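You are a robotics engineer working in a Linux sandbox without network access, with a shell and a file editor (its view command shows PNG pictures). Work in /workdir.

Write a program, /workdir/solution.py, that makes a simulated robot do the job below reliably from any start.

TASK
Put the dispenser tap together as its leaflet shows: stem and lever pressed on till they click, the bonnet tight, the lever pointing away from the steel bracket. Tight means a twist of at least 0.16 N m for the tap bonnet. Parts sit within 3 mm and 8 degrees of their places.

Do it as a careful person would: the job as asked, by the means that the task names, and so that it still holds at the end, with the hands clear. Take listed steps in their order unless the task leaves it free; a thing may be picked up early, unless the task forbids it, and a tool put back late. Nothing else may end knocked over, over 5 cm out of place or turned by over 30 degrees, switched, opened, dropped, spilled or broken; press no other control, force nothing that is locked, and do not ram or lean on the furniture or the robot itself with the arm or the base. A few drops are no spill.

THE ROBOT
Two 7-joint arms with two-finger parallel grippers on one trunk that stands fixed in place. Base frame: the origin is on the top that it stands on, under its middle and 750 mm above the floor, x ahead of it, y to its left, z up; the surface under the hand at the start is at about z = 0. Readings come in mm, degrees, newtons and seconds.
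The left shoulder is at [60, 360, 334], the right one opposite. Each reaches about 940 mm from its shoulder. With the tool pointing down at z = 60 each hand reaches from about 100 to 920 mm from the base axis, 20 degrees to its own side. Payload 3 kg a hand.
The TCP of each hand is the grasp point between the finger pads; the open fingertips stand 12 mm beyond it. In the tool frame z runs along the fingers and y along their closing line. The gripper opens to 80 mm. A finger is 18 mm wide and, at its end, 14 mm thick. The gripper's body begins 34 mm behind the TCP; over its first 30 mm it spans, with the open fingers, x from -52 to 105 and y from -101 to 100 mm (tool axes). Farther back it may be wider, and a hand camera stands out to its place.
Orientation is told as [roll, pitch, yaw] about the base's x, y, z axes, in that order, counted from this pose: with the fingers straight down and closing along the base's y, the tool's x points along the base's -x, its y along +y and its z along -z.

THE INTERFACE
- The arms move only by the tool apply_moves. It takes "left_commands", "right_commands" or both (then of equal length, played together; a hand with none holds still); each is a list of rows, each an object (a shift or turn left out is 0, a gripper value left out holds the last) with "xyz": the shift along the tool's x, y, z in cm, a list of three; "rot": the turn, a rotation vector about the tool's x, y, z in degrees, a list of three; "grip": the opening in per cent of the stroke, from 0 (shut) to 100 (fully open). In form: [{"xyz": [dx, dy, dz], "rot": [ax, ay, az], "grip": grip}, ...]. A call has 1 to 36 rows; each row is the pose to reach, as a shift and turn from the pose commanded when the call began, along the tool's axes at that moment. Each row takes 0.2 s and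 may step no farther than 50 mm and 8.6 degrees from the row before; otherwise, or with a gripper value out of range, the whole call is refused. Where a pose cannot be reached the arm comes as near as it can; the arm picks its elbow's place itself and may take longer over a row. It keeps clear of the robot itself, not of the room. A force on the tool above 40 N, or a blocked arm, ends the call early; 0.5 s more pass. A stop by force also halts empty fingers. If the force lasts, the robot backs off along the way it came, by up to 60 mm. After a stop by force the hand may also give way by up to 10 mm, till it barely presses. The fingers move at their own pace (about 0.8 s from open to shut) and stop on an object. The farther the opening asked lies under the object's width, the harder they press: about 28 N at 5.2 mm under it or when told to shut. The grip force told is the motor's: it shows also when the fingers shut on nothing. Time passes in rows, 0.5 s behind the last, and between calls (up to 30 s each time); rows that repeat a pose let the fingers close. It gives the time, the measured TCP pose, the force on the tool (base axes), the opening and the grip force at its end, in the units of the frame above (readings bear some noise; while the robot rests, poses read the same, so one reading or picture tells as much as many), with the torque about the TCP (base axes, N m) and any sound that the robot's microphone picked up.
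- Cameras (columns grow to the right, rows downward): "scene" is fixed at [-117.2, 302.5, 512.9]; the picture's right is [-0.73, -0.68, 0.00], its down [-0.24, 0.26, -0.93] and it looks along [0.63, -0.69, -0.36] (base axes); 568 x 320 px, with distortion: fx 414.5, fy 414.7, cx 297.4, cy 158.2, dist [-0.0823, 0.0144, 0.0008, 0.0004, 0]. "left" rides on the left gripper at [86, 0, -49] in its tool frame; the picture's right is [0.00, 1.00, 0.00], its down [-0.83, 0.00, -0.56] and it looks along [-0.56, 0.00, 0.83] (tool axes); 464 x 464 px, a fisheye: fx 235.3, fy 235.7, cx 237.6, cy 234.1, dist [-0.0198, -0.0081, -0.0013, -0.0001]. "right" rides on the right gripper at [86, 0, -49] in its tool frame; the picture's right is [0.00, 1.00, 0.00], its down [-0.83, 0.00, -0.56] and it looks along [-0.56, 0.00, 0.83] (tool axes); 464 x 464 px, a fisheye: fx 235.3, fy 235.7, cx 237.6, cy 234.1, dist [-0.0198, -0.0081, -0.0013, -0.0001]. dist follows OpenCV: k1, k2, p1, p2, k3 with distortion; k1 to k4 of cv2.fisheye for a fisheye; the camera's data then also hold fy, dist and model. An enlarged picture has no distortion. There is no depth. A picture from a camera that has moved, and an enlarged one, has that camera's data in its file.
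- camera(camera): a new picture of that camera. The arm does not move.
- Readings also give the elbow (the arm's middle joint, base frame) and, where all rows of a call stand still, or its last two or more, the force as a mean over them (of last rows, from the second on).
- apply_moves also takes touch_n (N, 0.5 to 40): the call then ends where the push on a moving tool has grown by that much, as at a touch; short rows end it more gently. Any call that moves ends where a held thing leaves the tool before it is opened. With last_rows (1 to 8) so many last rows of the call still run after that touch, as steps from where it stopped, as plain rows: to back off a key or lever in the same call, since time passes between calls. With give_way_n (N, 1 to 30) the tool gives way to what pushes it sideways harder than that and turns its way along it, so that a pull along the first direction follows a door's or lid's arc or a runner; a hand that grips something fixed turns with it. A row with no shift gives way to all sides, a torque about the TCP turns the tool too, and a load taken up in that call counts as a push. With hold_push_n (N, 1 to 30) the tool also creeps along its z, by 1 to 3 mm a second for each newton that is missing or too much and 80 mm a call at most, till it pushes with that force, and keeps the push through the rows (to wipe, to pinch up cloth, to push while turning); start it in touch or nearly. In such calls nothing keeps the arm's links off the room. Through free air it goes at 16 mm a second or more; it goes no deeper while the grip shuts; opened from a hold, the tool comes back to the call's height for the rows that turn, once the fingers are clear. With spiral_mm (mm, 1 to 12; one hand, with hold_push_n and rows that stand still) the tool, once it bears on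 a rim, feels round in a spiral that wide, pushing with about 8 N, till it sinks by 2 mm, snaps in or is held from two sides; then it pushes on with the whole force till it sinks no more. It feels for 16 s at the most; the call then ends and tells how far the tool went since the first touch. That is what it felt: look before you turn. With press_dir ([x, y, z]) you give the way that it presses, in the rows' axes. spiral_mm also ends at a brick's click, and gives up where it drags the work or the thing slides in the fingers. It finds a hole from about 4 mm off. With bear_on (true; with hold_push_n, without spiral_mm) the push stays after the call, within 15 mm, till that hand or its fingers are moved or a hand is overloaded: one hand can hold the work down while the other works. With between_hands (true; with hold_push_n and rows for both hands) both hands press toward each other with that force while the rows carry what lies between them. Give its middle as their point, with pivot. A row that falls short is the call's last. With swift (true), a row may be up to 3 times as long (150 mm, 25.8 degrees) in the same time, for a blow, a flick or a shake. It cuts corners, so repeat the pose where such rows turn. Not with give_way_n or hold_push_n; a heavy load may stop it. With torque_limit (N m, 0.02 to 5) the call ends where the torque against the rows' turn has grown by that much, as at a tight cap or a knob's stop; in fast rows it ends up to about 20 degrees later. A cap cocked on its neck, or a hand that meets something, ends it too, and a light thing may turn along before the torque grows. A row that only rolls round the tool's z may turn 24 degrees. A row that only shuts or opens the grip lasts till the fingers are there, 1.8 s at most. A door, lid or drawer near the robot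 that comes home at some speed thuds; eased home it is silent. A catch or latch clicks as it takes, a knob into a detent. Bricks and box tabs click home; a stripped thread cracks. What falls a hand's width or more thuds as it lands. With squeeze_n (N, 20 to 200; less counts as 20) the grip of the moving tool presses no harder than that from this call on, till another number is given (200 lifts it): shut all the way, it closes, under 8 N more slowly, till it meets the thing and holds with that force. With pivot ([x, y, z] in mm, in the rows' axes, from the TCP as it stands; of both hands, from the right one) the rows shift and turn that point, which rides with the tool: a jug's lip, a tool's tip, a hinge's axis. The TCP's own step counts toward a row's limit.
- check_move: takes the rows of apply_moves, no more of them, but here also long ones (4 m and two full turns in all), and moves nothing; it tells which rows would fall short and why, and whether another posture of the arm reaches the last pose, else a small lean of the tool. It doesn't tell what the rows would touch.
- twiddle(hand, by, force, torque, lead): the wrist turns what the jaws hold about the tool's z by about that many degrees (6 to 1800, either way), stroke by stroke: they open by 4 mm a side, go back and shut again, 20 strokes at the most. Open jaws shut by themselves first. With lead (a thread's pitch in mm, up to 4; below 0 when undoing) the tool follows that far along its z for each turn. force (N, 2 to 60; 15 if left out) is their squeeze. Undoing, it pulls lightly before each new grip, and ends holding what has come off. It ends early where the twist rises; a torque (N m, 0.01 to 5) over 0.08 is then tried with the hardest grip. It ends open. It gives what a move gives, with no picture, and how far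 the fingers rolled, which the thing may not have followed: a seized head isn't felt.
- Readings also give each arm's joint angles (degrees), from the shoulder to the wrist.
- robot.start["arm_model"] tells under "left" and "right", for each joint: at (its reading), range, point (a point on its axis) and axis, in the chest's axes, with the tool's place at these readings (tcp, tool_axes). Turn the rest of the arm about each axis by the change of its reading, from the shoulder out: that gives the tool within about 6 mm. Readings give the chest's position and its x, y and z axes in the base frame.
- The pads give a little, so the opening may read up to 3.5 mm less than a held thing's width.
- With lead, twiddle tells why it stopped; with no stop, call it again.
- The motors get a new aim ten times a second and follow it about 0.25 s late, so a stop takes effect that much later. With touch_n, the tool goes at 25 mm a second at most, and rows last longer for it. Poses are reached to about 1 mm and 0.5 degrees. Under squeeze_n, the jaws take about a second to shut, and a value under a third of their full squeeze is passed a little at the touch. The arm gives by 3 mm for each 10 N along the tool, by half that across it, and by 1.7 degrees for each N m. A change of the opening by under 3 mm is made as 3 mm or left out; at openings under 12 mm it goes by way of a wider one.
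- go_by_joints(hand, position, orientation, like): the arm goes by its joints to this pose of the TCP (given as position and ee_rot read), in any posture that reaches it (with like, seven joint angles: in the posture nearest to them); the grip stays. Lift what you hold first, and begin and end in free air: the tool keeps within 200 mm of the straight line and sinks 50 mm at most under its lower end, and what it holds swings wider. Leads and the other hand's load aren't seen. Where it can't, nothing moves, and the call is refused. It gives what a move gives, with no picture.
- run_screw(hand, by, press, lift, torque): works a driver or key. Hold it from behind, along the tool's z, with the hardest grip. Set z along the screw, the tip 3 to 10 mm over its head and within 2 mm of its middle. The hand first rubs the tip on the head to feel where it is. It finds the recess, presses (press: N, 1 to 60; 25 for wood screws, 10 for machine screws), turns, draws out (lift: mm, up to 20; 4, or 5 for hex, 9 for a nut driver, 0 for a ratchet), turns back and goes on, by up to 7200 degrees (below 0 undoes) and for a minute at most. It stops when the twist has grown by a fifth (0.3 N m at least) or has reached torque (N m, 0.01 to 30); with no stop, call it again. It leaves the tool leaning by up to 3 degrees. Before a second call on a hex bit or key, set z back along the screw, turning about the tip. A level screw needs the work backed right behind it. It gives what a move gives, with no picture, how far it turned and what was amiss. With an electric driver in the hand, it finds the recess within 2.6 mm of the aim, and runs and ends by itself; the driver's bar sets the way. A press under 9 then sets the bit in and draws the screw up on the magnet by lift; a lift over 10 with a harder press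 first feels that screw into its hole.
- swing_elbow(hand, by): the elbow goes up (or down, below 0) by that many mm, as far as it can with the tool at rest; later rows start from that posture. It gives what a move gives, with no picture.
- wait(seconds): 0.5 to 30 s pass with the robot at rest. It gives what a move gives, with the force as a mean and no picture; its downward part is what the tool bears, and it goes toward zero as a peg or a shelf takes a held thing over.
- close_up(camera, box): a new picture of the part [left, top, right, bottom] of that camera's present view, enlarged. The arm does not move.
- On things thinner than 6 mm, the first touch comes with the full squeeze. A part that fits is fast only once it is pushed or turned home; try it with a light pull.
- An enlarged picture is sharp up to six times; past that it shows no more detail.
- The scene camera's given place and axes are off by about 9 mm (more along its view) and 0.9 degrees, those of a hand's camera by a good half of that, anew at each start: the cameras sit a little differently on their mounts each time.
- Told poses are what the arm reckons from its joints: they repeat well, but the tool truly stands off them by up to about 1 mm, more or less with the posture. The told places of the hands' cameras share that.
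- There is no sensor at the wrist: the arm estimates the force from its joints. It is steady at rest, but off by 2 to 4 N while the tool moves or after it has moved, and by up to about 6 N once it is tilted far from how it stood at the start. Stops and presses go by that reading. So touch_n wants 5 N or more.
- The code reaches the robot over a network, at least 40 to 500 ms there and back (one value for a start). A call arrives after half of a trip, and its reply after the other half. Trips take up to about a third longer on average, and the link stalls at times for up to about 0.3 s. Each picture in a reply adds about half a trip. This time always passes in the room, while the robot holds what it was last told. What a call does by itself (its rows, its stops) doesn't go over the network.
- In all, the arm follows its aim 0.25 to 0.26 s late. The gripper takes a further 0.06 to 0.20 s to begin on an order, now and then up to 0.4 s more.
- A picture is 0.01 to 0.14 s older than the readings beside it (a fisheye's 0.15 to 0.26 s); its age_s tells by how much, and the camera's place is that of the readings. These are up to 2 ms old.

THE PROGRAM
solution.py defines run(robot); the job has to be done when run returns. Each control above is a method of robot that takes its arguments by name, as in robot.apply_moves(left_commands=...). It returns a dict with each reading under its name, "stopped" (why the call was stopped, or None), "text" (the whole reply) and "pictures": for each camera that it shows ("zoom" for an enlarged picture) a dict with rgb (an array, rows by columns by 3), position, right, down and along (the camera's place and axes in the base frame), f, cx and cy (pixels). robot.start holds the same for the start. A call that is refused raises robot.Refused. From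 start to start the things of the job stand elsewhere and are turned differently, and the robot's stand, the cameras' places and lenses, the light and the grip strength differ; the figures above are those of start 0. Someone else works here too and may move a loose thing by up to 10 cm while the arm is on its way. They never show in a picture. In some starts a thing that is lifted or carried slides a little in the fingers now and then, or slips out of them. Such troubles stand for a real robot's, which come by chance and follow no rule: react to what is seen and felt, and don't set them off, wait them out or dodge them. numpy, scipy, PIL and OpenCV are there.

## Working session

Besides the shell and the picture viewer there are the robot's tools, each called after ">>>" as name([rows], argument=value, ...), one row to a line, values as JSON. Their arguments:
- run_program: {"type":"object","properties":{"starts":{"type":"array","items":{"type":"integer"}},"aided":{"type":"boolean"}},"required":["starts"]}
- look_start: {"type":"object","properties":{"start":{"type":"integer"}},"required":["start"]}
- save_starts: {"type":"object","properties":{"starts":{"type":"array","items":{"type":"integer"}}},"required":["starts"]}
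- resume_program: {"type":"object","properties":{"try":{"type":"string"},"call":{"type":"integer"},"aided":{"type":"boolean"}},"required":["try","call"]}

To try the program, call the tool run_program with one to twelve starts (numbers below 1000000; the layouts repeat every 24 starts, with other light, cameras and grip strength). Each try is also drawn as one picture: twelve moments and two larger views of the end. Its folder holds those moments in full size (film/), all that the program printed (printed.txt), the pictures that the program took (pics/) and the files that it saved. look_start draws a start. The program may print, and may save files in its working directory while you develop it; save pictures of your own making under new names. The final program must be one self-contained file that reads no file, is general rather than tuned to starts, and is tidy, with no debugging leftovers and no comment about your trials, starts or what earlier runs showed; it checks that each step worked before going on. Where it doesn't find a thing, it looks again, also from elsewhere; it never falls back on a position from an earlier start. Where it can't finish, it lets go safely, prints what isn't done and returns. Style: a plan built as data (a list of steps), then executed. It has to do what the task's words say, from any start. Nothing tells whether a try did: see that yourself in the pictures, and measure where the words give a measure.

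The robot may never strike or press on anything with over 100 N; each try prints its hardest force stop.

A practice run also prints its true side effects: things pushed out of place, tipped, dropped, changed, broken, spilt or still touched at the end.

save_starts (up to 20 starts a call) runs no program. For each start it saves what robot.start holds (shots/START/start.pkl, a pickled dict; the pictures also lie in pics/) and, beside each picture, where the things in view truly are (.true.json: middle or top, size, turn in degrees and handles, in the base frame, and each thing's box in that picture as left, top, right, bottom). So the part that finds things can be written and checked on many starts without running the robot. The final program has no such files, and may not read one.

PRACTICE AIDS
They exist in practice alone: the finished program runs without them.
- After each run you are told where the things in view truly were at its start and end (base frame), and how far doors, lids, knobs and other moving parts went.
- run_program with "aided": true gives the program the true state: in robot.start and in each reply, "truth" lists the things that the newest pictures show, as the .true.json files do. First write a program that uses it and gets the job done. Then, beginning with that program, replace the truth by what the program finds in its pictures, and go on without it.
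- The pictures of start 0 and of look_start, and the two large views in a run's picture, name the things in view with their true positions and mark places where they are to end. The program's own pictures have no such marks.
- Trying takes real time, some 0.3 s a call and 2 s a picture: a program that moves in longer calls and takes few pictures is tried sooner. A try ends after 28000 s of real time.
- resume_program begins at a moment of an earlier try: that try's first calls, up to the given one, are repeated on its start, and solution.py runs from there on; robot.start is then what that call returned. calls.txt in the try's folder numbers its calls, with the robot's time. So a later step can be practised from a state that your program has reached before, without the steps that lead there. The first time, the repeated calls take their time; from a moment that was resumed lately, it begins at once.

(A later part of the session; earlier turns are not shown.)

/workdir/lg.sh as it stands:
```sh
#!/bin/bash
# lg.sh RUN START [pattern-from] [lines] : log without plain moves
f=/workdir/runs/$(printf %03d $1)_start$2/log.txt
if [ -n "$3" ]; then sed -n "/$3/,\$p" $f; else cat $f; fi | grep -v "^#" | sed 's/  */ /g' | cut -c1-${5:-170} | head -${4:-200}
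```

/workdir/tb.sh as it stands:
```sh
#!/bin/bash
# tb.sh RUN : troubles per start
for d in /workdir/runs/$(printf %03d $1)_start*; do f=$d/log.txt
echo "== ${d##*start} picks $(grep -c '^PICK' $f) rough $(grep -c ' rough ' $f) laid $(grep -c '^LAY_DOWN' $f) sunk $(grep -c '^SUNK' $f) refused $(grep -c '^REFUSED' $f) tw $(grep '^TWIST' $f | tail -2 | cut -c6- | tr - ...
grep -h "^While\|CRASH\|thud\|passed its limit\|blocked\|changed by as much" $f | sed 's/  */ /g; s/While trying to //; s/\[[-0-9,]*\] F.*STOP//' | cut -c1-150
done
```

>>> run_program(starts=[83,84,85,86,87,88,89,90,91,92,93,95], aided=true)

```text
start 83: the program ran to its end; ended at 641 s after 486 calls; force stops 0; side effects: none; picture: runs/036_start83/film.png
truly, at the start (base frame, mm): seal cup middle [241.0, -334.0, 10.0], turned -15.0 degrees; tap spring middle [223.0, -575.0, 20.0], turned -99.0 degrees; valve stem middle [462.0, -468.0, 6.0], turned -64.0 degrees; tap bonnet middle [338.0, -361.0, 12.0], turned 70.0 degrees; blue tap lever middle [455.0, -524.0, 6.0], turned 66.0 degrees; mill spindle middle [403.0, -95.0, 68.0], turned -90.0 degrees; spring collar middle [403.0, -41.0, 18.0], turned -90.0 degrees; dispenser tap leaflet middle [623.0, -368.0, 133.0], turned -85.0 degrees; mill spring middle [403.0, 13.0, 20.0], turned -90.0 degrees; domed nut middle [346.0, -98.0, 23.0], turned -90.0 degrees; thumb nut middle [346.0, -44.0, 21.0], turned -90.0 degrees; grind ring middle [406.0, 67.0, 21.0], turned -90.0 degrees; thumb nut middle [346.0, 9.0, 21.0], turned -90.0 degrees; mill parts board middle [348.0, -15.0, 11.0], turned -90.0 degrees; tap parts board middle [248.0, -503.0, 13.0], turned -65.0 degrees; crank knob middle [290.0, -70.0, 29.0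], turned -90.0 degrees
truly, at the end (base frame, mm): seal cup middle [339.0, -315.0, 56.0], turned 52.0 degrees; valve stem middle [339.0, -315.0, 77.0], turned -74.0 degrees; tap bonnet middle [338.0, -315.0, 73.0], turned 87.0 degrees; blue tap lever middle [323.0, -315.0, 93.0], turned -90.0 degrees; mill spindle middle [403.0, -95.0, 68.0], turned -90.0 degrees; domed nut middle [346.0, -98.0, 23.0], turned -90.0 degrees; crank knob middle [290.0, -70.0, 29.0], turned -90.0 degrees; hand mill leaflet middle [642.0, 230.0, 133.0], turned -90.0 degrees; thumb nut middle [346.0, -44.0, 21.0], turned -90.0 degrees; spring collar middle [403.0, -41.0, 18.0], turned -90.0 degrees; dispenser tap leaflet middle [623.0, -368.0, 133.0], turned -85.0 degrees; mill parts board middle [348.0, -15.0, 11.0], turned -90.0 degrees; thumb nut middle [346.0, 9.0, 21.0], turned -90.0 degrees; mill spring middle [403.0, 13.0, 20.0], turned -90.0 degrees; mill case middle [333.0, 200.0, 69.0], turned -90.0 degrees; mill crank middle [288.0, 31.0, 25.0], turned -90.0 degrees
The tap is assembled.

start 84: the program ran to its end; ended at 765 s after 618 calls; force stops 0; side effects: none; picture: runs/036_start84/film.png
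truly, at the start (base frame, mm): seal cup middle [405.0, -179.0, 10.0], turned -180.0 degrees; tap spring middle [231.0, -212.0, 6.0], turned 132.0 degrees; valve stem middle [490.0, -363.0, 6.0], turned -100.0 degrees; tap bonnet middle [402.0, -428.0, 19.0], turned 159.0 degrees; blue tap lever middle [262.0, -459.0, 10.0], turned 97.0 degrees; tap parts board middle [331.0, -433.0, 13.0], turned -89.0 degrees; mill spindle middle [403.0, 5.0, 68.0], turned -90.0 degrees; dispenser tap leaflet middle [636.0, -307.0, 133.0], turned -91.0 degrees; spring collar middle [403.0, 59.0, 18.0], turned -90.0 degrees; domed nut middle [346.0, 2.0, 23.0], turned -90.0 degrees; mill spring middle [403.0, 113.0, 20.0], turned -90.0 degrees; thumb nut middle [346.0, 56.0, 21.0], turned -90.0 degrees; crank knob middle [290.0, 30.0, 29.0], turned -90.0 degrees; thumb nut middle [346.0, 109.0, 21.0], turned -90.0 degrees; mill parts board middle [348.0, 85.0, 11.0], turned -90.0 degrees; grind ring middle [406.0, 167.0, 21.0], turned -90.0 degrees
truly, at the end (base frame, mm): seal cup middle [489.0, -14.0, 10.0], turned 109.0 degrees; tap spring middle [231.0, -212.0, 6.0], turned 132.0 degrees; valve stem middle [490.0, -363.0, 6.0], turned -100.0 degrees; tap bonnet middle [402.0, -428.0, 19.0], turned 159.0 degrees; blue tap lever middle [262.0, -459.0, 10.0], turned 97.0 degrees; hand mill leaflet middle [642.0, 330.0, 133.0], turned -90.0 degrees; mill spindle middle [403.0, 5.0, 68.0], turned -90.0 degrees; tap parts board middle [331.0, -433.0, 13.0], turned -89.0 degrees; dispenser tap leaflet middle [636.0, -307.0, 133.0], turned -91.0 degrees; domed nut middle [346.0, 2.0, 23.0], turned -90.0 degrees; crank knob middle [290.0, 30.0, 29.0], turned -90.0 degrees; mill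 case middle [333.0, 300.0, 69.0], turned -90.0 degrees; grind ring middle [406.0, 167.0, 21.0], turned -90.0 degrees; mill spring middle [403.0, 113.0, 20.0], turned -90.0 degrees; cone burr middle [342.0, 165.0, 23.0], turned -90.0 degrees; thumb nut middle [346.0, 56.0, 21.0], turned -90.0 degrees
Not done: put the seal cup into the body; put the stem into the seal cup; press the stem till it clicks; put the spring over the stem; put the bonnet on the body; screw the bonnet tight; put the lever on the stem, pointing away from the bracket; press the lever till it clicks

start 85: the program ran to its end; ended at 660 s after 474 calls; force stops 0; side effects: none; picture: runs/036_start85/film.png
truly, at the start (base frame, mm): seal cup middle [236.0, -264.0, 10.0], turned -133.0 degrees; valve stem middle [412.0, -242.0, 6.0], turned 175.0 degrees; tap bonnet middle [439.0, -496.0, 10.0], turned -41.0 degrees; blue tap lever middle [258.0, -411.0, 6.0], turned -116.0 degrees; mill spindle middle [403.0, 5.0, 68.0], turned -90.0 degrees; dispenser tap leaflet middle [596.0, -290.0, 133.0], turned -94.0 degrees; spring collar middle [403.0, 59.0, 18.0], turned -90.0 degrees; domed nut middle [346.0, 2.0, 23.0], turned -90.0 degrees; mill spring middle [403.0, 113.0, 20.0], turned -90.0 degrees; thumb nut middle [346.0, 56.0, 21.0], turned -90.0 degrees; thumb nut middle [346.0, 109.0, 21.0], turned -90.0 degrees; mill parts board middle [348.0, 85.0, 11.0], turned -90.0 degrees; grind ring middle [406.0, 167.0, 21.0], turned -90.0 degrees; crank knob middle [290.0, 30.0, 29.0], turned -90.0 degrees; tap parts board middle [348.0, -395.0, 13.0], turned -90.0 degrees; cone burr middle [342.0, 165.0, 23.0], turned -90.0 degrees
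truly, at the end (base frame, mm): valve stem middle [339.0, -215.0, 77.0], turned -70.0 degrees; tap bonnet middle [338.0, -215.0, 73.0], turned 21.0 degrees; blue tap lever middle [323.0, -215.0, 93.0], turned -90.0 degrees; tap parts board middle [348.0, -395.0, 13.0], turned -90.0 degrees; dispenser tap leaflet middle [596.0, -290.0, 133.0], turned -94.0 degrees; hand mill leaflet middle [642.0, 330.0, 133.0], turned -90.0 degrees; mill spindle middle [403.0, 5.0, 68.0], turned -90.0 degrees; domed nut middle [346.0, 2.0, 23.0], turned -90.0 degrees; crank knob middle [290.0, 30.0, 29.0], turned -90.0 degrees; mill case middle [333.0, 300.0, 69.0], turned -90.0 degrees; grind ring middle [406.0, 167.0, 21.0], turned -90.0 degrees; mill spring middle [403.0, 113.0, 20.0], turned -90.0 degrees; thumb nut middle [346.0, 56.0, 21.0], turned -90.0 degrees; cone burr middle [342.0, 165.0, 23.0], turned -90.0 degrees; spring collar middle [403.0, 59.0, 18.0], turned -90.0 degrees; thumb nut middle [346.0, 109.0, 21.0], turned -90.0 degrees
The tap is assembled.

start 86: the program ran to its end; ended at 636 s after 300 calls; force stops 0; side effects: none; picture: runs/036_start86/film.png
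truly, at the start (base frame, mm): seal cup middle [372.0, -508.0, 10.0], turned -160.0 degrees; tap spring middle [263.0, -251.0, 6.0], turned 86.0 degrees; valve stem middle [252.0, -431.0, 6.0], turned -59.0 degrees; tap bonnet middle [242.0, -340.0, 10.0], turned 165.0 degrees; blue tap lever middle [448.0, -470.0, 6.0], turned 165.0 degrees; mill spindle middle [403.0, 5.0, 68.0], turned -90.0 degrees; spring collar middle [403.0, 59.0, 18.0], turned -90.0 degrees; dispenser tap leaflet middle [610.0, -320.0, 133.0], turned -90.0 degrees; domed nut middle [346.0, 2.0, 23.0], turned -90.0 degrees; mill spring middle [403.0, 113.0, 20.0], turned -90.0 degrees; thumb nut middle [346.0, 56.0, 21.0], turned -90.0 degrees; tap parts board middle [371.0, -384.0, 13.0], turned -84.0 degrees; mill parts board middle [348.0, 85.0, 11.0], turned -90.0 degrees; thumb nut middle [346.0, 109.0, 21.0], turned -90.0 degrees; grind ring middle [406.0, 167.0, 21.0], turned -90.0 degrees; crank knob middle [290.0, 30.0, 29.0], turned -90.0 degrees
truly, at the end (base frame, mm): seal cup middle [337.0, -215.0, 56.0], turned -157.0 degrees; valve stem middle [338.0, -215.0, 77.0], turned -65.0 degrees; tap bonnet middle [160.0, -300.0, 10.0], turned 166.0 degrees; blue tap lever middle [448.0, -470.0, 6.0], turned 165.0 degrees; tap parts board middle [371.0, -384.0, 13.0], turned -84.0 degrees; hand mill leaflet middle [642.0, 330.0, 133.0], turned -90.0 degrees; dispenser tap leaflet middle [610.0, -320.0, 133.0], turned -90.0 degrees; mill spindle middle [403.0, 5.0, 68.0], turned -90.0 degrees; domed nut middle [346.0, 2.0, 23.0], turned -90.0 degrees; crank knob middle [290.0, 30.0, 29.0], turned -90.0 degrees; mill case middle [333.0, 300.0, 69.0], turned -90.0 degrees; grind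 ring middle [406.0, 167.0, 21.0], turned -90.0 degrees; mill spring middle [403.0, 113.0, 20.0], turned -90.0 degrees; thumb nut middle [346.0, 56.0, 21.0], turned -90.0 degrees; cone burr middle [342.0, 165.0, 23.0], turned -90.0 degrees; spring collar middle [403.0, 59.0, 18.0], turned -90.0 degrees
Not done: put the bonnet on the body; screw the bonnet tight; put the lever on the stem, pointing away from the bracket; press the lever till it clicks

start 87: the program ran to its end; ended at 627 s after 382 calls; force stops 0; side effects: none; picture: runs/036_start87/film.png
truly, at the start (base frame, mm): seal cup middle [417.0, -382.0, 10.0], turned 98.0 degrees; tap spring middle [452.0, -232.0, 6.0], turned 79.0 degrees; valve stem middle [448.0, -270.0, 6.0], turned -126.0 degrees; tap bonnet middle [389.0, -504.0, 10.0], turned 6.0 degrees; blue tap lever middle [228.0, -359.0, 20.0], turned 47.0 degrees; dispenser tap leaflet middle [629.0, -257.0, 133.0], turned -88.0 degrees; tap parts board middle [254.0, -369.0, 13.0], turned -115.0 degrees; mill spindle middle [403.0, 5.0, 68.0], turned -90.0 degrees; spring collar middle [403.0, 59.0, 18.0], turned -90.0 degrees; domed nut middle [346.0, 2.0, 23.0], turned -90.0 degrees; mill spring middle [403.0, 113.0, 20.0], turned -90.0 degrees; thumb nut middle [346.0, 56.0, 21.0], turned -90.0 degrees; crank knob middle [290.0, 30.0, 29.0], turned -90.0 degrees; mill parts board middle [348.0, 85.0, 11.0], turned -90.0 degrees; thumb nut middle [346.0, 109.0, 21.0], turned -90.0 degrees; grind ring middle [406.0, 167.0, 21.0], turned -90.0 degrees
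truly, at the end (base frame, mm): seal cup middle [339.0, -215.0, 56.0], turned 101.0 degrees; tap spring middle [337.0, -215.0, 74.0], turned 63.0 degrees; valve stem middle [339.0, -215.0, 77.0], turned -103.0 degrees; tap bonnet middle [338.0, -215.0, 73.0], turned -35.0 degrees; blue tap lever middle [323.0, -215.0, 93.0], turned -90.0 degrees; tap parts board middle [254.0, -369.0, 13.0], turned -115.0 degrees; hand mill leaflet middle [642.0, 330.0, 133.0], turned -90.0 degrees; mill spindle middle [403.0, 5.0, 68.0], turned -90.0 degrees; dispenser tap leaflet middle [629.0, -257.0, 133.0], turned -88.0 degrees; domed nut middle [346.0, 2.0, 23.0], turned -90.0 degrees; crank knob middle [290.0, 30.0, 29.0], turned -90.0 degrees; mill case middle [333.0, 300.0, 69.0], turned -90.0 degrees; grind ring middle [406.0, 167.0, 21.0], turned -90.0 degrees; mill spring middle [403.0, 113.0, 20.0], turned -90.0 degrees; thumb nut middle [346.0, 56.0, 21.0], turned -90.0 degrees; cone burr middle [342.0, 165.0, 23.0], turned -90.0 degrees
The tap is assembled.

start 88: the program ran to its end; ended at 545 s after 446 calls; force stops 1, the hardest at 40 N; side effects: none; picture: runs/036_start88/film.png
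truly, at the start (base frame, mm): seal cup middle [279.0, -174.0, 10.0], turned 60.0 degrees; tap spring middle [449.0, -449.0, 6.0], turned 170.0 degrees; valve stem middle [401.0, -292.0, 6.0], turned -19.0 degrees; tap bonnet middle [209.0, -291.0, 24.0], turned -17.0 degrees; blue tap lever middle [442.0, -391.0, 6.0], turned -46.0 degrees; mill spindle middle [403.0, 5.0, 68.0], turned -90.0 degrees; dispenser tap leaflet middle [616.0, -295.0, 133.0], turned -87.0 degrees; tap parts board middle [254.0, -356.0, 13.0], turned -82.0 degrees; spring collar middle [403.0, 59.0, 18.0], turned -90.0 degrees; domed nut middle [346.0, 2.0, 23.0], turned -90.0 degrees; thumb nut middle [346.0, 56.0, 21.0], turned -90.0 degrees; mill spring middle [403.0, 113.0, 20.0], turned -90.0 degrees; crank knob middle [290.0, 30.0, 29.0], turned -90.0 degrees; thumb nut middle [346.0, 109.0, 21.0], turned -90.0 degrees; mill parts board middle [348.0, 85.0, 11.0], turned -90.0 degrees; grind ring middle [406.0, 167.0, 21.0], turned -90.0 degrees
truly, at the end (base frame, mm): seal cup middle [339.0, -215.0, 56.0], turned 9.0 degrees; tap spring middle [339.0, -214.0, 74.0], turned 0.0 degrees; valve stem middle [338.0, -215.0, 77.0], turned -103.0 degrees; tap bonnet middle [338.0, -215.0, 73.0], turned 37.0 degrees; blue tap lever middle [323.0, -215.0, 93.0], turned -90.0 degrees; tap parts board middle [254.0, -355.0, 13.0], turned -82.0 degrees; hand mill leaflet middle [642.0, 330.0, 133.0], turned -90.0 degrees; dispenser tap leaflet middle [616.0, -295.0, 133.0], turned -87.0 degrees; mill spindle middle [403.0, 5.0, 68.0], turned -90.0 degrees; domed nut middle [346.0, 2.0, 23.0], turned -90.0 degrees; crank knob middle [290.0, 30.0, 29.0], turned -90.0 degrees; mill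 case middle [333.0, 300.0, 69.0], turned -90.0 degrees; grind ring middle [406.0, 167.0, 21.0], turned -90.0 degrees; mill spring middle [403.0, 113.0, 20.0], turned -90.0 degrees; thumb nut middle [346.0, 56.0, 21.0], turned -90.0 degrees; cone burr middle [342.0, 165.0, 23.0], turned -90.0 degrees
The tap is assembled.

start 89: the program ran to its end; ended at 458 s after 368 calls; force stops 0; side effects: none; picture: runs/036_start89/film.png
truly, at the start (base frame, mm): seal cup middle [376.0, -460.0, 10.0], turned 117.0 degrees; tap spring middle [477.0, -285.0, 6.0], turned 28.0 degrees; valve stem middle [341.0, -501.0, 6.0], turned 27.0 degrees; tap bonnet middle [339.0, -337.0, 10.0], turned -163.0 degrees; blue tap lever middle [293.0, -436.0, 10.0], turned 169.0 degrees; dispenser tap leaflet middle [621.0, -243.0, 133.0], turned -89.0 degrees; mill spindle middle [403.0, 5.0, 68.0], turned -90.0 degrees; tap parts board middle [253.0, -354.0, 13.0], turned -61.0 degrees; spring collar middle [403.0, 59.0, 18.0], turned -90.0 degrees; domed nut middle [346.0, 2.0, 23.0], turned -90.0 degrees; thumb nut middle [346.0, 56.0, 21.0], turned -90.0 degrees; mill spring middle [403.0, 113.0, 20.0], turned -90.0 degrees; crank knob middle [290.0, 30.0, 29.0], turned -90.0 degrees; thumb nut middle [346.0, 109.0, 21.0], turned -90.0 degrees; mill parts board middle [348.0, 85.0, 11.0], turned -90.0 degrees; grind ring middle [406.0, 167.0, 21.0], turned -90.0 degrees
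truly, at the end (base frame, mm): seal cup middle [338.0, -214.0, 56.0], turned 94.0 degrees; tap spring middle [338.0, -214.0, 74.0], turned 64.0 degrees; valve stem middle [338.0, -214.0, 77.0], turned -77.0 degrees; tap bonnet middle [338.0, -215.0, 73.0], turned -163.0 degrees; blue tap lever middle [323.0, -214.0, 93.0], turned -91.0 degrees; tap parts board middle [253.0, -354.0, 13.0], turned -61.0 degrees; hand mill leaflet middle [642.0, 330.0, 133.0], turned -90.0 degrees; dispenser tap leaflet middle [621.0, -243.0, 133.0], turned -89.0 degrees; mill spindle middle [403.0, 5.0, 68.0], turned -90.0 degrees; domed nut middle [346.0, 2.0, 23.0], turned -90.0 degrees; crank knob middle [290.0, 30.0, 29.0], turned -90.0 degrees; mill case middle [333.0, 300.0, 69.0], turned -90.0 degrees; grind ring middle [406.0, 167.0, 21.0], turned -90.0 degrees; mill spring middle [403.0, 113.0, 20.0], turned -90.0 degrees; thumb nut middle [346.0, 56.0, 21.0], turned -90.0 degrees; cone burr middle [342.0, 165.0, 23.0], turned -90.0 degrees
The tap is assembled.

start 90: the program ran to its end; ended at 511 s after 388 calls; force stops 0; side effects: none; picture: runs/036_start90/film.png
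truly, at the start (base frame, mm): seal cup middle [416.0, -250.0, 10.0], turned 121.0 degrees; tap spring middle [452.0, -306.0, 6.0], turned 17.0 degrees; valve stem middle [502.0, -493.0, 6.0], turned -42.0 degrees; tap bonnet middle [455.0, -356.0, 10.0], turned 55.0 degrees; blue tap lever middle [394.0, -483.0, 10.0], turned -169.0 degrees; tap parts board middle [348.0, -395.0, 13.0], turned -90.0 degrees; dispenser tap leaflet middle [601.0, -229.0, 133.0], turned -88.0 degrees; mill spindle middle [403.0, 5.0, 68.0], turned -90.0 degrees; spring collar middle [403.0, 59.0, 18.0], turned -90.0 degrees; domed nut middle [346.0, 2.0, 23.0], turned -90.0 degrees; mill spring middle [403.0, 113.0, 20.0], turned -90.0 degrees; thumb nut middle [346.0, 56.0, 21.0], turned -90.0 degrees; crank knob middle [290.0, 30.0, 29.0], turned -90.0 degrees; thumb nut middle [346.0, 109.0, 21.0], turned -90.0 degrees; mill parts board middle [348.0, 85.0, 11.0], turned -90.0 degrees; grind ring middle [406.0, 167.0, 21.0], turned -90.0 degrees
truly, at the end (base frame, mm): seal cup middle [339.0, -215.0, 56.0], turned 136.0 degrees; tap spring middle [338.0, -215.0, 74.0], turned 32.0 degrees; valve stem middle [338.0, -215.0, 77.0], turned -43.0 degrees; tap bonnet middle [338.0, -215.0, 73.0], turned 63.0 degrees; blue tap lever middle [323.0, -215.0, 93.0], turned -90.0 degrees; tap parts board middle [348.0, -395.0, 13.0], turned -90.0 degrees; dispenser tap leaflet middle [601.0, -229.0, 133.0], turned -88.0 degrees; hand mill leaflet middle [642.0, 330.0, 133.0], turned -90.0 degrees; mill spindle middle [403.0, 5.0, 68.0], turned -90.0 degrees; domed nut middle [346.0, 2.0, 23.0], turned -90.0 degrees; crank knob middle [290.0, 30.0, 29.0], turned -90.0 degrees; mill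 case middle [333.0, 300.0, 69.0], turned -90.0 degrees; grind ring middle [406.0, 167.0, 21.0], turned -90.0 degrees; mill spring middle [403.0, 113.0, 20.0], turned -90.0 degrees; thumb nut middle [346.0, 56.0, 21.0], turned -90.0 degrees; cone burr middle [342.0, 165.0, 23.0], turned -90.0 degrees
The tap is assembled.

start 91: the program ran to its end; ended at 564 s after 421 calls; force stops 0; side effects: none; picture: runs/036_start91/film.png
truly, at the start (base frame, mm): seal cup middle [223.0, -265.0, 10.0], turned 140.0 degrees; tap spring middle [361.0, -506.0, 20.0], turned -78.0 degrees; valve stem middle [217.0, -522.0, 6.0], turned -17.0 degrees; tap bonnet middle [420.0, -424.0, 10.0], turned -34.0 degrees; blue tap lever middle [256.0, -604.0, 6.0], turned 140.0 degrees; mill spindle middle [353.0, -95.0, 68.0], turned -90.0 degrees; dispenser tap leaflet middle [567.0, -390.0, 133.0], turned -91.0 degrees; tap parts board middle [310.0, -490.0, 13.0], turned -88.0 degrees; spring collar middle [353.0, -41.0, 18.0], turned -90.0 degrees; mill spring middle [353.0, 13.0, 20.0], turned -90.0 degrees; domed nut middle [296.0, -98.0, 23.0], turned -90.0 degrees; grind ring middle [356.0, 67.0, 21.0], turned -90.0 degrees; thumb nut middle [296.0, -44.0, 21.0], turned -90.0 degrees; thumb nut middle [296.0, 9.0, 21.0], turned -90.0 degrees; mill parts board middle [298.0, -15.0, 11.0], turned -90.0 degrees; hand mill leaflet middle [592.0, 230.0, 133.0], turned -90.0 degrees
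truly, at the end (base frame, mm): tap spring middle [287.0, -314.0, 74.0], turned -108.0 degrees; tap bonnet middle [288.0, -315.0, 73.0], turned -101.0 degrees; blue tap lever middle [273.0, -315.0, 93.0], turned -90.0 degrees; mill spindle middle [353.0, -95.0, 68.0], turned -90.0 degrees; domed nut middle [296.0, -98.0, 23.0], turned -90.0 degrees; hand mill leaflet middle [592.0, 230.0, 133.0], turned -90.0 degrees; crank knob middle [240.0, -70.0, 29.0], turned -90.0 degrees; dispenser tap leaflet middle [567.0, -390.0, 133.0], turned -91.0 degrees; thumb nut middle [296.0, -44.0, 21.0], turned -90.0 degrees; spring collar middle [353.0, -41.0, 18.0], turned -90.0 degrees; mill parts board middle [298.0, -15.0, 11.0], turned -90.0 degrees; thumb nut middle [296.0, 9.0, 21.0], turned -90.0 degrees; mill spring middle [353.0, 13.0, 20.0], turned -90.0 degrees; tap parts board middle [310.0, -486.0, 13.0], turned -89.0 degrees; mill crank middle [238.0, 31.0, 25.0], turned -90.0 degrees; mill case middle [283.0, 200.0, 69.0], turned -90.0 degrees
The tap is assembled.

start 92: the program ran to its end; ended at 1259 s after 752 calls; force stops 1, the hardest at 40 N; side effects: none; picture: runs/036_start92/film.png
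truly, at the start (base frame, mm): seal cup middle [437.0, -226.0, 10.0], turned 168.0 degrees; tap spring middle [416.0, -273.0, 6.0], turned 120.0 degrees; valve stem middle [430.0, -485.0, 6.0], turned -165.0 degrees; tap bonnet middle [245.0, -405.0, 10.0], turned 95.0 degrees; blue tap lever middle [343.0, -507.0, 6.0], turned -135.0 degrees; dispenser tap leaflet middle [604.0, -220.0, 133.0], turned -100.0 degrees; mill spindle middle [403.0, 5.0, 68.0], turned -90.0 degrees; tap parts board middle [348.0, -395.0, 13.0], turned -90.0 degrees; spring collar middle [403.0, 59.0, 18.0], turned -90.0 degrees; mill spring middle [403.0, 113.0, 20.0], turned -90.0 degrees; domed nut middle [346.0, 2.0, 23.0], turned -90.0 degrees; thumb nut middle [346.0, 56.0, 21.0], turned -90.0 degrees; grind ring middle [406.0, 167.0, 21.0], turned -90.0 degrees; thumb nut middle [346.0, 109.0, 21.0], turned -90.0 degrees; mill parts board middle [348.0, 85.0, 11.0], turned -90.0 degrees; crank knob middle [290.0, 30.0, 29.0], turned -90.0 degrees
truly, at the end (base frame, mm): seal cup middle [338.0, -214.0, 56.0], turned 156.0 degrees; tap spring middle [339.0, -215.0, 74.0], turned -174.0 degrees; valve stem middle [338.0, -214.0, 77.0], turned -168.0 degrees; tap bonnet middle [338.0, -215.0, 73.0], turned 125.0 degrees; blue tap lever middle [333.0, -535.0, 6.0], turned -105.0 degrees; dispenser tap leaflet middle [604.0, -220.0, 133.0], turned -100.0 degrees; hand mill leaflet middle [642.0, 330.0, 133.0], turned -90.0 degrees; tap parts board middle [360.0, -428.0, 13.0], turned -81.0 degrees; mill spindle middle [403.0, 5.0, 68.0], turned -90.0 degrees; domed nut middle [346.0, 2.0, 23.0], turned -90.0 degrees; crank knob middle [290.0, 30.0, 29.0], turned -90.0 degrees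; mill case middle [333.0, 300.0, 69.0], turned -90.0 degrees; grind ring middle [406.0, 167.0, 21.0], turned -90.0 degrees; mill spring middle [403.0, 113.0, 20.0], turned -90.0 degrees; thumb nut middle [346.0, 56.0, 21.0], turned -90.0 degrees; cone burr middle [342.0, 165.0, 23.0], turned -90.0 degrees
Not done: put the lever on the stem, pointing away from the bracket; press the lever till it clicks

start 93: the program ran to its end; ended at 619 s after 419 calls; force stops 0; side effects: none; picture: runs/036_start93/film.png
truly, at the start (base frame, mm): seal cup middle [198.0, -214.0, 10.0], turned -80.0 degrees; tap spring middle [447.0, -208.0, 6.0], turned -158.0 degrees; valve stem middle [450.0, -426.0, 6.0], turned 15.0 degrees; tap bonnet middle [368.0, -336.0, 24.0], turned -136.0 degrees; blue tap lever middle [308.0, -268.0, 6.0], turned 54.0 degrees; mill spindle middle [403.0, 5.0, 68.0], turned -90.0 degrees; dispenser tap leaflet middle [594.0, -285.0, 133.0], turned -84.0 degrees; spring collar middle [403.0, 59.0, 18.0], turned -90.0 degrees; domed nut middle [346.0, 2.0, 23.0], turned -90.0 degrees; mill spring middle [403.0, 113.0, 20.0], turned -90.0 degrees; thumb nut middle [346.0, 56.0, 21.0], turned -90.0 degrees; tap parts board middle [352.0, -394.0, 13.0], turned -89.0 degrees; mill parts board middle [348.0, 85.0, 11.0], turned -90.0 degrees; thumb nut middle [346.0, 109.0, 21.0], turned -90.0 degrees; crank knob middle [290.0, 30.0, 29.0], turned -90.0 degrees; grind ring middle [406.0, 167.0, 21.0], turned -90.0 degrees
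truly, at the end (base frame, mm): tap spring middle [339.0, -214.0, 74.0], turned 83.0 degrees; valve stem middle [338.0, -215.0, 77.0], turned -117.0 degrees; tap bonnet middle [338.0, -215.0, 73.0], turned -78.0 degrees; blue tap lever middle [322.0, -215.0, 93.0], turned -90.0 degrees; dispenser tap leaflet middle [594.0, -285.0, 133.0], turned -84.0 degrees; tap parts board middle [352.0, -394.0, 13.0], turned -89.0 degrees; hand mill leaflet middle [642.0, 330.0, 133.0], turned -90.0 degrees; mill spindle middle [403.0, 5.0, 68.0], turned -90.0 degrees; domed nut middle [346.0, 2.0, 23.0], turned -90.0 degrees; crank knob middle [290.0, 30.0, 29.0], turned -90.0 degrees; mill case middle [333.0, 300.0, 69.0], turned -90.0 degrees; grind ring middle [406.0, 167.0, 21.0], turned -90.0 degrees; mill spring middle [403.0, 113.0, 20.0], turned -90.0 degrees; cone burr middle [342.0, 165.0, 23.0], turned -90.0 degrees; thumb nut middle [346.0, 56.0, 21.0], turned -90.0 degrees; spring collar middle [403.0, 59.0, 18.0], turned -90.0 degrees
The tap is assembled.

start 95: the program ran to its end; ended at 615 s after 439 calls; force stops 0; side effects: none; picture: runs/036_start95/film.png
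truly, at the start (base frame, mm): seal cup middle [401.0, -511.0, 10.0], turned -46.0 degrees; tap spring middle [402.0, -360.0, 20.0], turned -157.0 degrees; valve stem middle [241.0, -302.0, 6.0], turned -57.0 degrees; tap bonnet middle [258.0, -466.0, 10.0], turned 4.0 degrees; blue tap lever middle [239.0, -414.0, 6.0], turned -96.0 degrees; mill spindle middle [403.0, 5.0, 68.0], turned -90.0 degrees; spring collar middle [403.0, 59.0, 18.0], turned -90.0 degrees; domed nut middle [346.0, 2.0, 23.0], turned -90.0 degrees; dispenser tap leaflet middle [542.0, -268.0, 133.0], turned -86.0 degrees; tap parts board middle [348.0, -395.0, 13.0], turned -90.0 degrees; thumb nut middle [346.0, 56.0, 21.0], turned -90.0 degrees; mill spring middle [403.0, 113.0, 20.0], turned -90.0 degrees; crank knob middle [290.0, 30.0, 29.0], turned -90.0 degrees; thumb nut middle [346.0, 109.0, 21.0], turned -90.0 degrees; mill parts board middle [348.0, 85.0, 11.0], turned -90.0 degrees; grind ring middle [406.0, 167.0, 21.0], turned -90.0 degrees
truly, at the end (base frame, mm): seal cup middle [339.0, -215.0, 56.0], turned 180.0 degrees; tap spring middle [339.0, -215.0, 74.0], turned 90.0 degrees; valve stem middle [339.0, -215.0, 77.0], turned -80.0 degrees; tap bonnet middle [338.0, -215.0, 73.0], turned 101.0 degrees; blue tap lever middle [323.0, -215.0, 93.0], turned -90.0 degrees; dispenser tap leaflet middle [542.0, -268.0, 133.0], turned -86.0 degrees; tap parts board middle [348.0, -395.0, 13.0], turned -90.0 degrees; hand mill leaflet middle [642.0, 330.0, 133.0], turned -90.0 degrees; mill spindle middle [403.0, 5.0, 68.0], turned -90.0 degrees; domed nut middle [346.0, 2.0, 23.0], turned -90.0 degrees; crank knob middle [290.0, 30.0, 29.0], turned -90.0 degrees; mill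 case middle [333.0, 300.0, 69.0], turned -90.0 degrees; grind ring middle [406.0, 167.0, 21.0], turned -90.0 degrees; mill spring middle [403.0, 113.0, 20.0], turned -90.0 degrees; thumb nut middle [346.0, 56.0, 21.0], turned -90.0 degrees; cone burr middle [342.0, 165.0, 23.0], turned -90.0 degrees
The tap is assembled.
```

```bash
cd /workdir && ./tb.sh 36
```

```text
== 83 picks 9 rough 0 laid 1 sunk 9 refused 8 tw  0.55 0.45 END call 478 cpu 93
put the spring over the stem: the arm cannot get there
put the lever on the stem, pointing away from the bracket: the lever does not sit in the tap
== 84 picks 1 rough 0 laid 0 sunk 0 refused 0 tw  END call 618 cpu 401
#51 t62 go [ 373.6 -150.6 142.9]  stopped : the held thing left the tool; the commanded pose is now the heard: thud
put the seal cup into the body: the arm was stopped on its way
put the seal cup into the body: the seal cup is not in the fingers
put the seal cup into the body: the seal cup is not to be seen
put the seal cup into the body: the seal cup is not to be seen
put the seal cup into the body: the seal cup is not to be seen
put the seal cup into the body: the seal cup is not to be seen
put the seal cup into the body: the seal cup is not to be seen
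put the seal cup into the body: the seal cup is not to be seen
put the seal cup into the body: the seal cup is not to be seen
put the seal cup into the body: the seal cup is not to be seen
== 85 picks 8 rough 2 laid 2 sunk 7 refused 1 tw  0.25 0.46 END call 473 cpu 130
put the lever on the stem, pointing away from the bracket: the arm cannot get there
put the lever on the stem, pointing away from the bracket: the arm cannot get there
== 86 picks 13 rough 0 laid 0 sunk 4 refused 36 tw  END call 264 cpu 327
put the bonnet on the body: the bonnet is not where it was
put the bonnet on the body: the arm cannot get there
put the bonnet on the body: the arm cannot get there
put the bonnet on the body: the arm cannot get there
put the bonnet on the body: the arm cannot get there
put the bonnet on the body: the arm cannot get there
put the bonnet on the body: the arm cannot get there
put the bonnet on the body: the arm cannot get there
put the bonnet on the body: the arm cannot get there
put the bonnet on the body: the arm cannot get there
== 87 picks 5 rough 0 laid 0 sunk 7 refused 0 tw  0.52 0.61 END call 382 cpu 36
== 88 picks 7 rough 0 laid 0 sunk 7 refused 0 tw  0.33 0.43 END call 446 cpu 70
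put the spring over the stem: the spring is not where it was
#227 t263 ap 3 tou=7 [ 209.3 -291.1 27.5]  stopped in row 3 : the force on the tool changed by as much as was ask 
#229 t265 ap 2 [ 210.1 -291.3 28.2]  stopped in row 1 : the force on the tool passed its limit at 40 N (the 
put the bonnet on the body: the bonnet is not in the fingers
== 89 picks 5 rough 0 laid 0 sunk 7 refused 0 tw  0.29 0.38 END call 368 cpu 39
== 90 picks 7 rough 1 laid 1 sunk 7 refused 1 tw  0.36 0.41 END call 387 cpu 59
== 91 picks 6 rough 0 laid 1 sunk 7 refused 0 tw  0.21 0.25 END call 421 cpu 118
== 92 picks 18 rough 4 laid 3 sunk 5 refused 1 tw  0.33 0.64 END call 751 cpu 331
#91 t151 go [ 408.2 -421.9 143.9]  stopped : the held thing left the tool; the commanded pose is now the heard: thud
put the stem into the seal cup: the arm was stopped on its way
put the stem into the seal cup: the stem is not in the fingers
#308 t499 ap 2 [ 338.5 -213.5 82.3]  stopped in row 2 : the force on the tool passed its limit at 40 N (the 
screw the bonnet tight: the bonnet is stiff but not down
put the lever on the stem, pointing away from the bracket: the lever is not where it was
put the lever on the stem, pointing away from the bracket: the hand has no room round the lever
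put the lever on the stem, pointing away from the bracket: the hand has no room round the lever
put the lever on the stem, pointing away from the bracket: the hand has no room round the lever
put the lever on the stem, pointing away from the bracket: the hand has no room round the lever
put the lever on the stem, pointing away from the bracket: the hand has no room round the lever
#660 t1123 ap 3 tou=7 [ 352.6 -523.4 29.2]  stopped in row 3 : the force on the tool changed by as much as was ask 
put the lever on the stem, pointing away from the bracket: the lever is not in the fingers
put the lever on the stem, pointing away from the bracket: the hand has no room round the lever
put the lever on the stem, pointing away from the bracket: the hand has no room round the lever
put the lever on the stem, pointing away from the bracket: the hand has no room round the lever
== 93 picks 6 rough 0 laid 1 sunk 7 refused 4 tw  0.31 0.39 END call 415 cpu 74
== 95 picks 7 rough 1 laid 2 sunk 7 refused 5 tw  0.58 0.57 END call 434 cpu 113
put the seal cup into the body: there is no clear way for the arm
put the lever on the stem, pointing away from the bracket: the arm cannot get there
```

```bash
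cd /workdir && ./lg.sh 36 84 "" 110 190
```

```text
STEP move the left hand out of the way call 0 cpu 1
STEP find the tap and its parts call 3 cpu 1
SURVEY tap [ 338.2 -215. -0.6] board [ 330.4 -433.6 -0.7] 
 lever mid [ 261.7 -460.4 9.6] tilt 5.9 az 118 yaw 6.8 TRUE [262.0, -459.0, 10.0] tilt 3 
 seal cup mid [ 405.6 -179.2 10. ] tilt 0.0 az 44 yaw -2.3 TRUE [405.0, -179.0, 10.0] tilt 0 
 stem mid [ 489.7 -364.2 6.1] tilt 98.4 az -46 yaw 133.6 TRUE [490.0, -363.0, 6.0] tilt 98 
 bonnet mid [ 402.1 -428.8 18.2] tilt 34.4 az 1 yaw 1.1 TRUE [402.0, -428.0, 19.0] tilt 34 
 spring mid [ 230.7 -214.5 5.8] tilt 0.0 az 78 yaw 0.8 TRUE [231.0, -212.0, 6.0] tilt 0
STEP put the seal cup into the body call 34 cpu 21
PICK seal cup cost 6 point [ 0. 0. 17.] w 19.8 pitch 30 lean 30 goal [ 408.1 -176.7 23. ] open 29.8 q [ 11. 20. 18. 136. -17. 56. -2.] 13s
 o0 look seal cup mid [ 405.5 -178.6 10. ] tilt 0.0 az 170 yaw 62.5 sup 0.99 TRUE [405.0, -179.0, 10.0] tilt 0
 o1 look seal cup mid [ 405.6 -178.4 10. ] tilt 0.1 az -177 yaw 44.7 sup 0.95 TRUE [405.0, -179.0, 10.0] tilt 0
 o2 held seal cup mid [ 405.5 -179.1 11.2] tilt 0.3 az 154 yaw 44.8 sup 0.77 point [ 1.3 -0.1 6.4] moved [ 1.1 -0.1 -0.7] [ 0.1 -0. 0. ] TRUE [406.0, -179.0, 10.0] tilt 0
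While trying to put the seal cup into the body: the arm was stopped on its way
While trying to put the seal cup into the body: the seal cup is not in the fingers
SURVEY tap [ 338.2 -215. -0.6] board [ 330.5 -433.8 0.2] 
 lever mid [ 261.6 -460.2 10.5] tilt 3.4 az 154 yaw 7.1 TRUE [262.0, -459.0, 10.0] tilt 3 
 stem mid [ 489.7 -364.4 6.1] tilt 98.4 az -46 yaw 133.7 TRUE [490.0, -363.0, 6.0] tilt 98 
 bonnet mid [ 402.1 -429. 18.6] tilt 34.2 az 0 yaw -5.6 TRUE [402.0, -428.0, 19.0] tilt 34 
 spring mid [ 230.1 -214.3 5.8] tilt 0.0 az 48 yaw -0.5 TRUE [231.0, -212.0, 6.0] tilt 0
SURVEY tap [ 338.2 -215. -0.6] board [ 330.8 -433.7 -0.2] 
 lever mid [ 262.3 -459.3 11.6] tilt 4.2 az 164 yaw 7.8 TRUE [262.0, -459.0, 10.0] tilt 3 
 stem mid [ 489.8 -364. 6.1] tilt 98.4 az -47 yaw 133.2 TRUE [490.0, -363.0, 6.0] tilt 98 
 bonnet mid [ 401.9 -428.1 19.8] tilt 35.0 az 1 yaw 0.9 TRUE [402.0, -428.0, 19.0] tilt 34 
 spring mid [ 230.9 -213.5 5.8] tilt 0.0 az 37 yaw 1.5 TRUE [231.0, -212.0, 6.0] tilt 0
While trying to put the seal cup into the body: the seal cup is not to be seen
 tap [ 338.1 -215.1 0. ] by [-0.1 -0.1 0.6] sight [ 0.5 0.3 -0.8]
 o3 INTAP seal cup None TRUE [489.0, -14.0, 10.0] tilt 180
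 tap [ 337.7 -215. 0.1] by [-0.5 0.1 0.3] sight [-0.8 0. -0.5]
 o4 INTAP seal cup None TRUE [489.0, -14.0, 10.0] tilt 180
SURVEY tap [ 338. -215.1 -0.1] board [ 330.7 -433.8 0.4] 
 lever mid [ 262.1 -459.7 11.1] tilt 3.1 az 146 yaw 6.8 TRUE [262.0, -459.0, 10.0] tilt 3 
 stem mid [ 489.7 -364.5 6.1] tilt 98.4 az -46 yaw 133.5 TRUE [490.0, -363.0, 6.0] tilt 98 
 bonnet mid [ 402.1 -428.9 18.9] tilt 34.0 az 0 yaw -4.3 TRUE [402.0, -428.0, 19.0] tilt 34 
 spring mid [ 230.4 -214.4 5.8] tilt 0.0 az 58 yaw -0.7 TRUE [231.0, -212.0, 6.0] tilt 0
SURVEY tap [ 338. -215.1 -0.1] board [ 330.7 -433.6 -0.1] 
 lever mid [ 262.2 -459.7 11. ] tilt 3.9 az 148 yaw 7.4 TRUE [262.0, -459.0, 10.0] tilt 3 
 stem mid [ 489.9 -364.2 6.1] tilt 98.4 az -46 yaw 133.7 TRUE [490.0, -363.0, 6.0] tilt 98 
 bonnet mid [ 402.2 -428.6 19. ] tilt 34.5 az 1 yaw 4.1 TRUE [402.0, -428.0, 19.0] tilt 34 
 spring mid [ 230.5 -213.1 5.8] tilt 0.0 az -17 yaw 0.9 TRUE [231.0, -212.0, 6.0] tilt 0
While trying to put the seal cup into the body: the seal cup is not to be seen
 tap [ 338.1 -215.2 0.3] by [ 0.1 -0.1 0.4] sight [ 0.5 0.3 -0.8]
 o5 INTAP seal cup None TRUE [489.0, -14.0, 10.0] tilt 180
 tap [ 335.8 -215. 0.1] by [-2.2 0. 0. ] sight [-0.9 0. -0.5]
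 o6 INTAP seal cup None TRUE [489.0, -14.0, 10.0] tilt 180
SURVEY tap [ 337.5 -215.1 0.1] board [ 330.7 -433.7 0.4] 
 lever mid [ 261.9 -460. 10.5] tilt 3.3 az 155 yaw 7.2 TRUE [262.0, -459.0, 10.0] tilt 3 
 stem mid [ 489.8 -364.3 6.1] tilt 98.4 az -47 yaw 133.5 TRUE [490.0, -363.0, 6.0] tilt 98 
 bonnet mid [ 402.3 -428.8 18.8] tilt 34.2 az 1 yaw -2.1 TRUE [402.0, -428.0, 19.0] tilt 34 
 spring mid [ 230.5 -212.8 5.7] tilt 0.0 az -61 yaw -0.5 TRUE [231.0, -212.0, 6.0] tilt 0
SURVEY tap [ 337.5 -215.1 0.1] board [ 330.7 -433.7 -0.9] 
 lever mid [ 261.8 -460.9 9.4] tilt 7.2 az 111 yaw 7.1 TRUE [262.0, -459.0, 10.0] tilt 3 
 stem mid [ 489.8 -364.2 6.1] tilt 98.4 az -46 yaw 133.6 TRUE [490.0, -363.0, 6.0] tilt 98 
 bonnet mid [ 402.3 -428.8 18.2] tilt 34.4 az 1 yaw -0.5 TRUE [402.0, -428.0, 19.0] tilt 34 
 spring mid [ 230.5 -213.1 5.7] tilt 0.0 az -13 yaw 0.5 TRUE [231.0, -212.0, 6.0] tilt 0
While trying to put the seal cup into the body: the seal cup is not to be seen
 tap [ 338.2 -215.1 0.3] by [0.7 0. 0.3] sight [ 0.5 0.3 -0.8]
 o7 INTAP seal cup None TRUE [489.0, -14.0, 10.0] tilt 180
 tap [ 335.9 -215.1 0.1] by [-1.8 -0. 0. ] sight [-0.8 0. -0.5]
 o8 INTAP seal cup None TRUE [489.0, -14.0, 10.0] tilt 180
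SURVEY tap [ 337.4 -215.1 0.1] board [ 330.6 -433.7 0.4] 
 lever mid [ 261.9 -460. 10.7] tilt 3.3 az 159 yaw 7.4 TRUE [262.0, -459.0, 10.0] tilt 3 
 stem mid [ 489.8 -364.3 6.1] tilt 98.4 az -46 yaw 133.5 TRUE [490.0, -363.0, 6.0] tilt 98 
 bonnet mid [ 402.2 -428.8 18.7] tilt 34.2 az 1 yaw -3.8 TRUE [402.0, -428.0, 19.0] tilt 34 
 spring mid [ 230.8 -213.8 5.7] tilt 0.0 az 39 yaw -0.6 TRUE [231.0, -212.0, 6.0] tilt 0
SURVEY tap [ 337.4 -215.1 0.1] board [ 330.6 -433.8 -0.6] 
 lever mid [ 262. -460.2 9.8] tilt 3.8 az 144 yaw 7.3 TRUE [262.0, -459.0, 10.0] tilt 3 
 stem mid [ 489.9 -364.2 6.1] tilt 98.4 az -47 yaw 133.4 TRUE [490.0, -363.0, 6.0] tilt 98 
 bonnet mid [ 402.3 -428.9 18.2] tilt 34.4 az 1 yaw 2.4 TRUE [402.0, -428.0, 19.0] tilt 34 
 spring mid [ 230.3 -213.4 5.8] tilt 0.0 az -3 yaw 1.1 TRUE [231.0, -212.0, 6.0] tilt 0
While trying to put the seal cup into the body: the seal cup is not to be seen
 tap [ 337.8 -215.2 0.4] by [ 0.4 -0.1 0.3] sight [ 0.5 0.3 -0.8]
 o9 INTAP seal cup None TRUE [489.0, -14.0, 10.0] tilt 180
 tap [ 335.8 -215.3 0.1] by [-1.7 -0.2 -0. ] sight [-0.8 0. -0.5]
 o10 INTAP seal cup None TRUE [489.0, -14.0, 10.0] tilt 180
SURVEY tap [ 337.2 -215.1 0.1] board [ 330.6 -433.6 0.6] 
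 lever mid [ 261.8 -459.8 10.8] tilt 3.2 az 153 yaw 7.1 TRUE [262.0, -459.0, 10.0] tilt 3 
 stem mid [ 489.7 -364.2 6.1] tilt 98.4 az -46 yaw 133.7 TRUE [490.0, -363.0, 6.0] tilt 98 
 bonnet mid [ 402.1 -428.6 19.2] tilt 34.3 az 0 yaw -3.4 TRUE [402.0, -428.0, 19.0] tilt 34 
 spring mid [ 230.5 -214.4 5.8] tilt 0.0 az 66 yaw -0.3 TRUE [231.0, -212.0, 6.0] tilt 0
SURVEY tap [ 337.2 -215.1 0.1] board [ 330.6 -434. -0.6] 
 lever mid [ 262.2 -460.4 10. ] tilt 3.8 az 147 yaw 7.5 TRUE [262.0, -459.0, 10.0] tilt 3 
 stem mid [ 489.8 -364.5 6.1] tilt 98.4 az -46 yaw 133.6 TRUE [490.0, -363.0, 6.0] tilt 98 
 bonnet mid [ 402.4 -428.9 18.3] tilt 34.3 az -1 yaw -2.0 TRUE [402.0, -428.0, 19.0] tilt 34 
 spring mid [ 230.5 -214.3 5.8] tilt 0.0 az 49 yaw -1.7 TRUE [231.0, -212.0, 6.0] tilt 0
While trying to put the seal cup into the body: the seal cup is not to be seen
 tap [ 338.2 -215.1 0.2] by [0.9 0. 0.1] sight [ 0.5 0.3 -0.8]
 o11 INTAP seal cup None TRUE [489.0, -14.0, 10.0] tilt 180
 tap [ 335.8 -215.2 0.1] by [-1.5 -0.1 -0.1] sight [-0.8 0. -0.5]
 o12 INTAP seal cup None TRUE [489.0, -14.0, 10.0] tilt 180
SURVEY tap [ 337.2 -215.1 0.1] board [ 330.7 -433.9 0.4] 
 lever mid [ 261.8 -460.1 10.5] tilt 3.2 az 156 yaw 7.2 TRUE [262.0, -459.0, 10.0] tilt 3 
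 stem mid [ 489.7 -364.5 6.1] tilt 98.4 az -46 yaw 133.6 TRUE [490.0, -363.0, 6.0] tilt 98 
 bonnet mid [ 402.1 -428.9 19.1] tilt 34.2 az 0 yaw -4.8 TRUE [402.0, -428.0, 19.0] tilt 34 
 spring mid [ 230.2 -213.2 5.8] tilt 0.0 az -11 yaw -0.5 TRUE [231.0, -212.0, 6.0] tilt 0
SURVEY tap [ 337.2 -215.1 0.1] board [ 330.6 -433.6 -0.1] 
 lever mid [ 262. -460.4 10.1] tilt 5.9 az 120 yaw 7.4 TRUE [262.0, -459.0, 10.0] tilt 3 
 stem mid [ 489.8 -364.2 6.1] tilt 98.4 az -46 yaw 133.5 TRUE [490.0, -363.0, 6.0] tilt 98 
 bonnet mid [ 402.2 -428.7 18.6] tilt 34.3 az 0 yaw 3.9 TRUE [402.0, -428.0, 19.0] tilt 34 
 spring mid [ 230.3 -213.1 5.8] tilt 0.0 az -12 yaw 0.8 TRUE [231.0, -212.0, 6.0] tilt 0
While trying to put the seal cup into the body: the seal cup is not to be seen
 tap [ 338. -215.2 0.4] by [ 0.8 -0.1 0.3] sight [ 0.5 0.3 -0.8]
 o13 INTAP seal cup None TRUE [489.0, -14.0, 10.0] tilt 180
 tap [ 336. -215. 0.] by [-1.2 0.1 -0.1] sight [-0.8 -0. -0.5]
 o14 INTAP seal cup None TRUE [489.0, -14.0, 10.0] tilt 180
SURVEY tap [ 337.2 -215.1 0.1] board [ 330.5 -433.5 0.7] 
 lever mid [ 261.9 -459.7 11. ] tilt 3.3 az 158 yaw 7.2 TRUE [262.0, -459.0, 10.0] tilt 3 
 stem mid [ 489.6 -364.2 6.1] tilt 98.4 az -47 yaw 133.5 TRUE [490.0, -363.0, 6.0] tilt 98 
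 bonnet mid [ 402. -428.5 19.4] tilt 34.1 az -0 yaw 3.0 TRUE [402.0, -428.0, 19.0] tilt 34 
 spring mid [ 230.6 -214.3 5.8] tilt 0.0 az 70 yaw -0.1 TRUE [231.0, -212.0, 6.0] tilt 0
```

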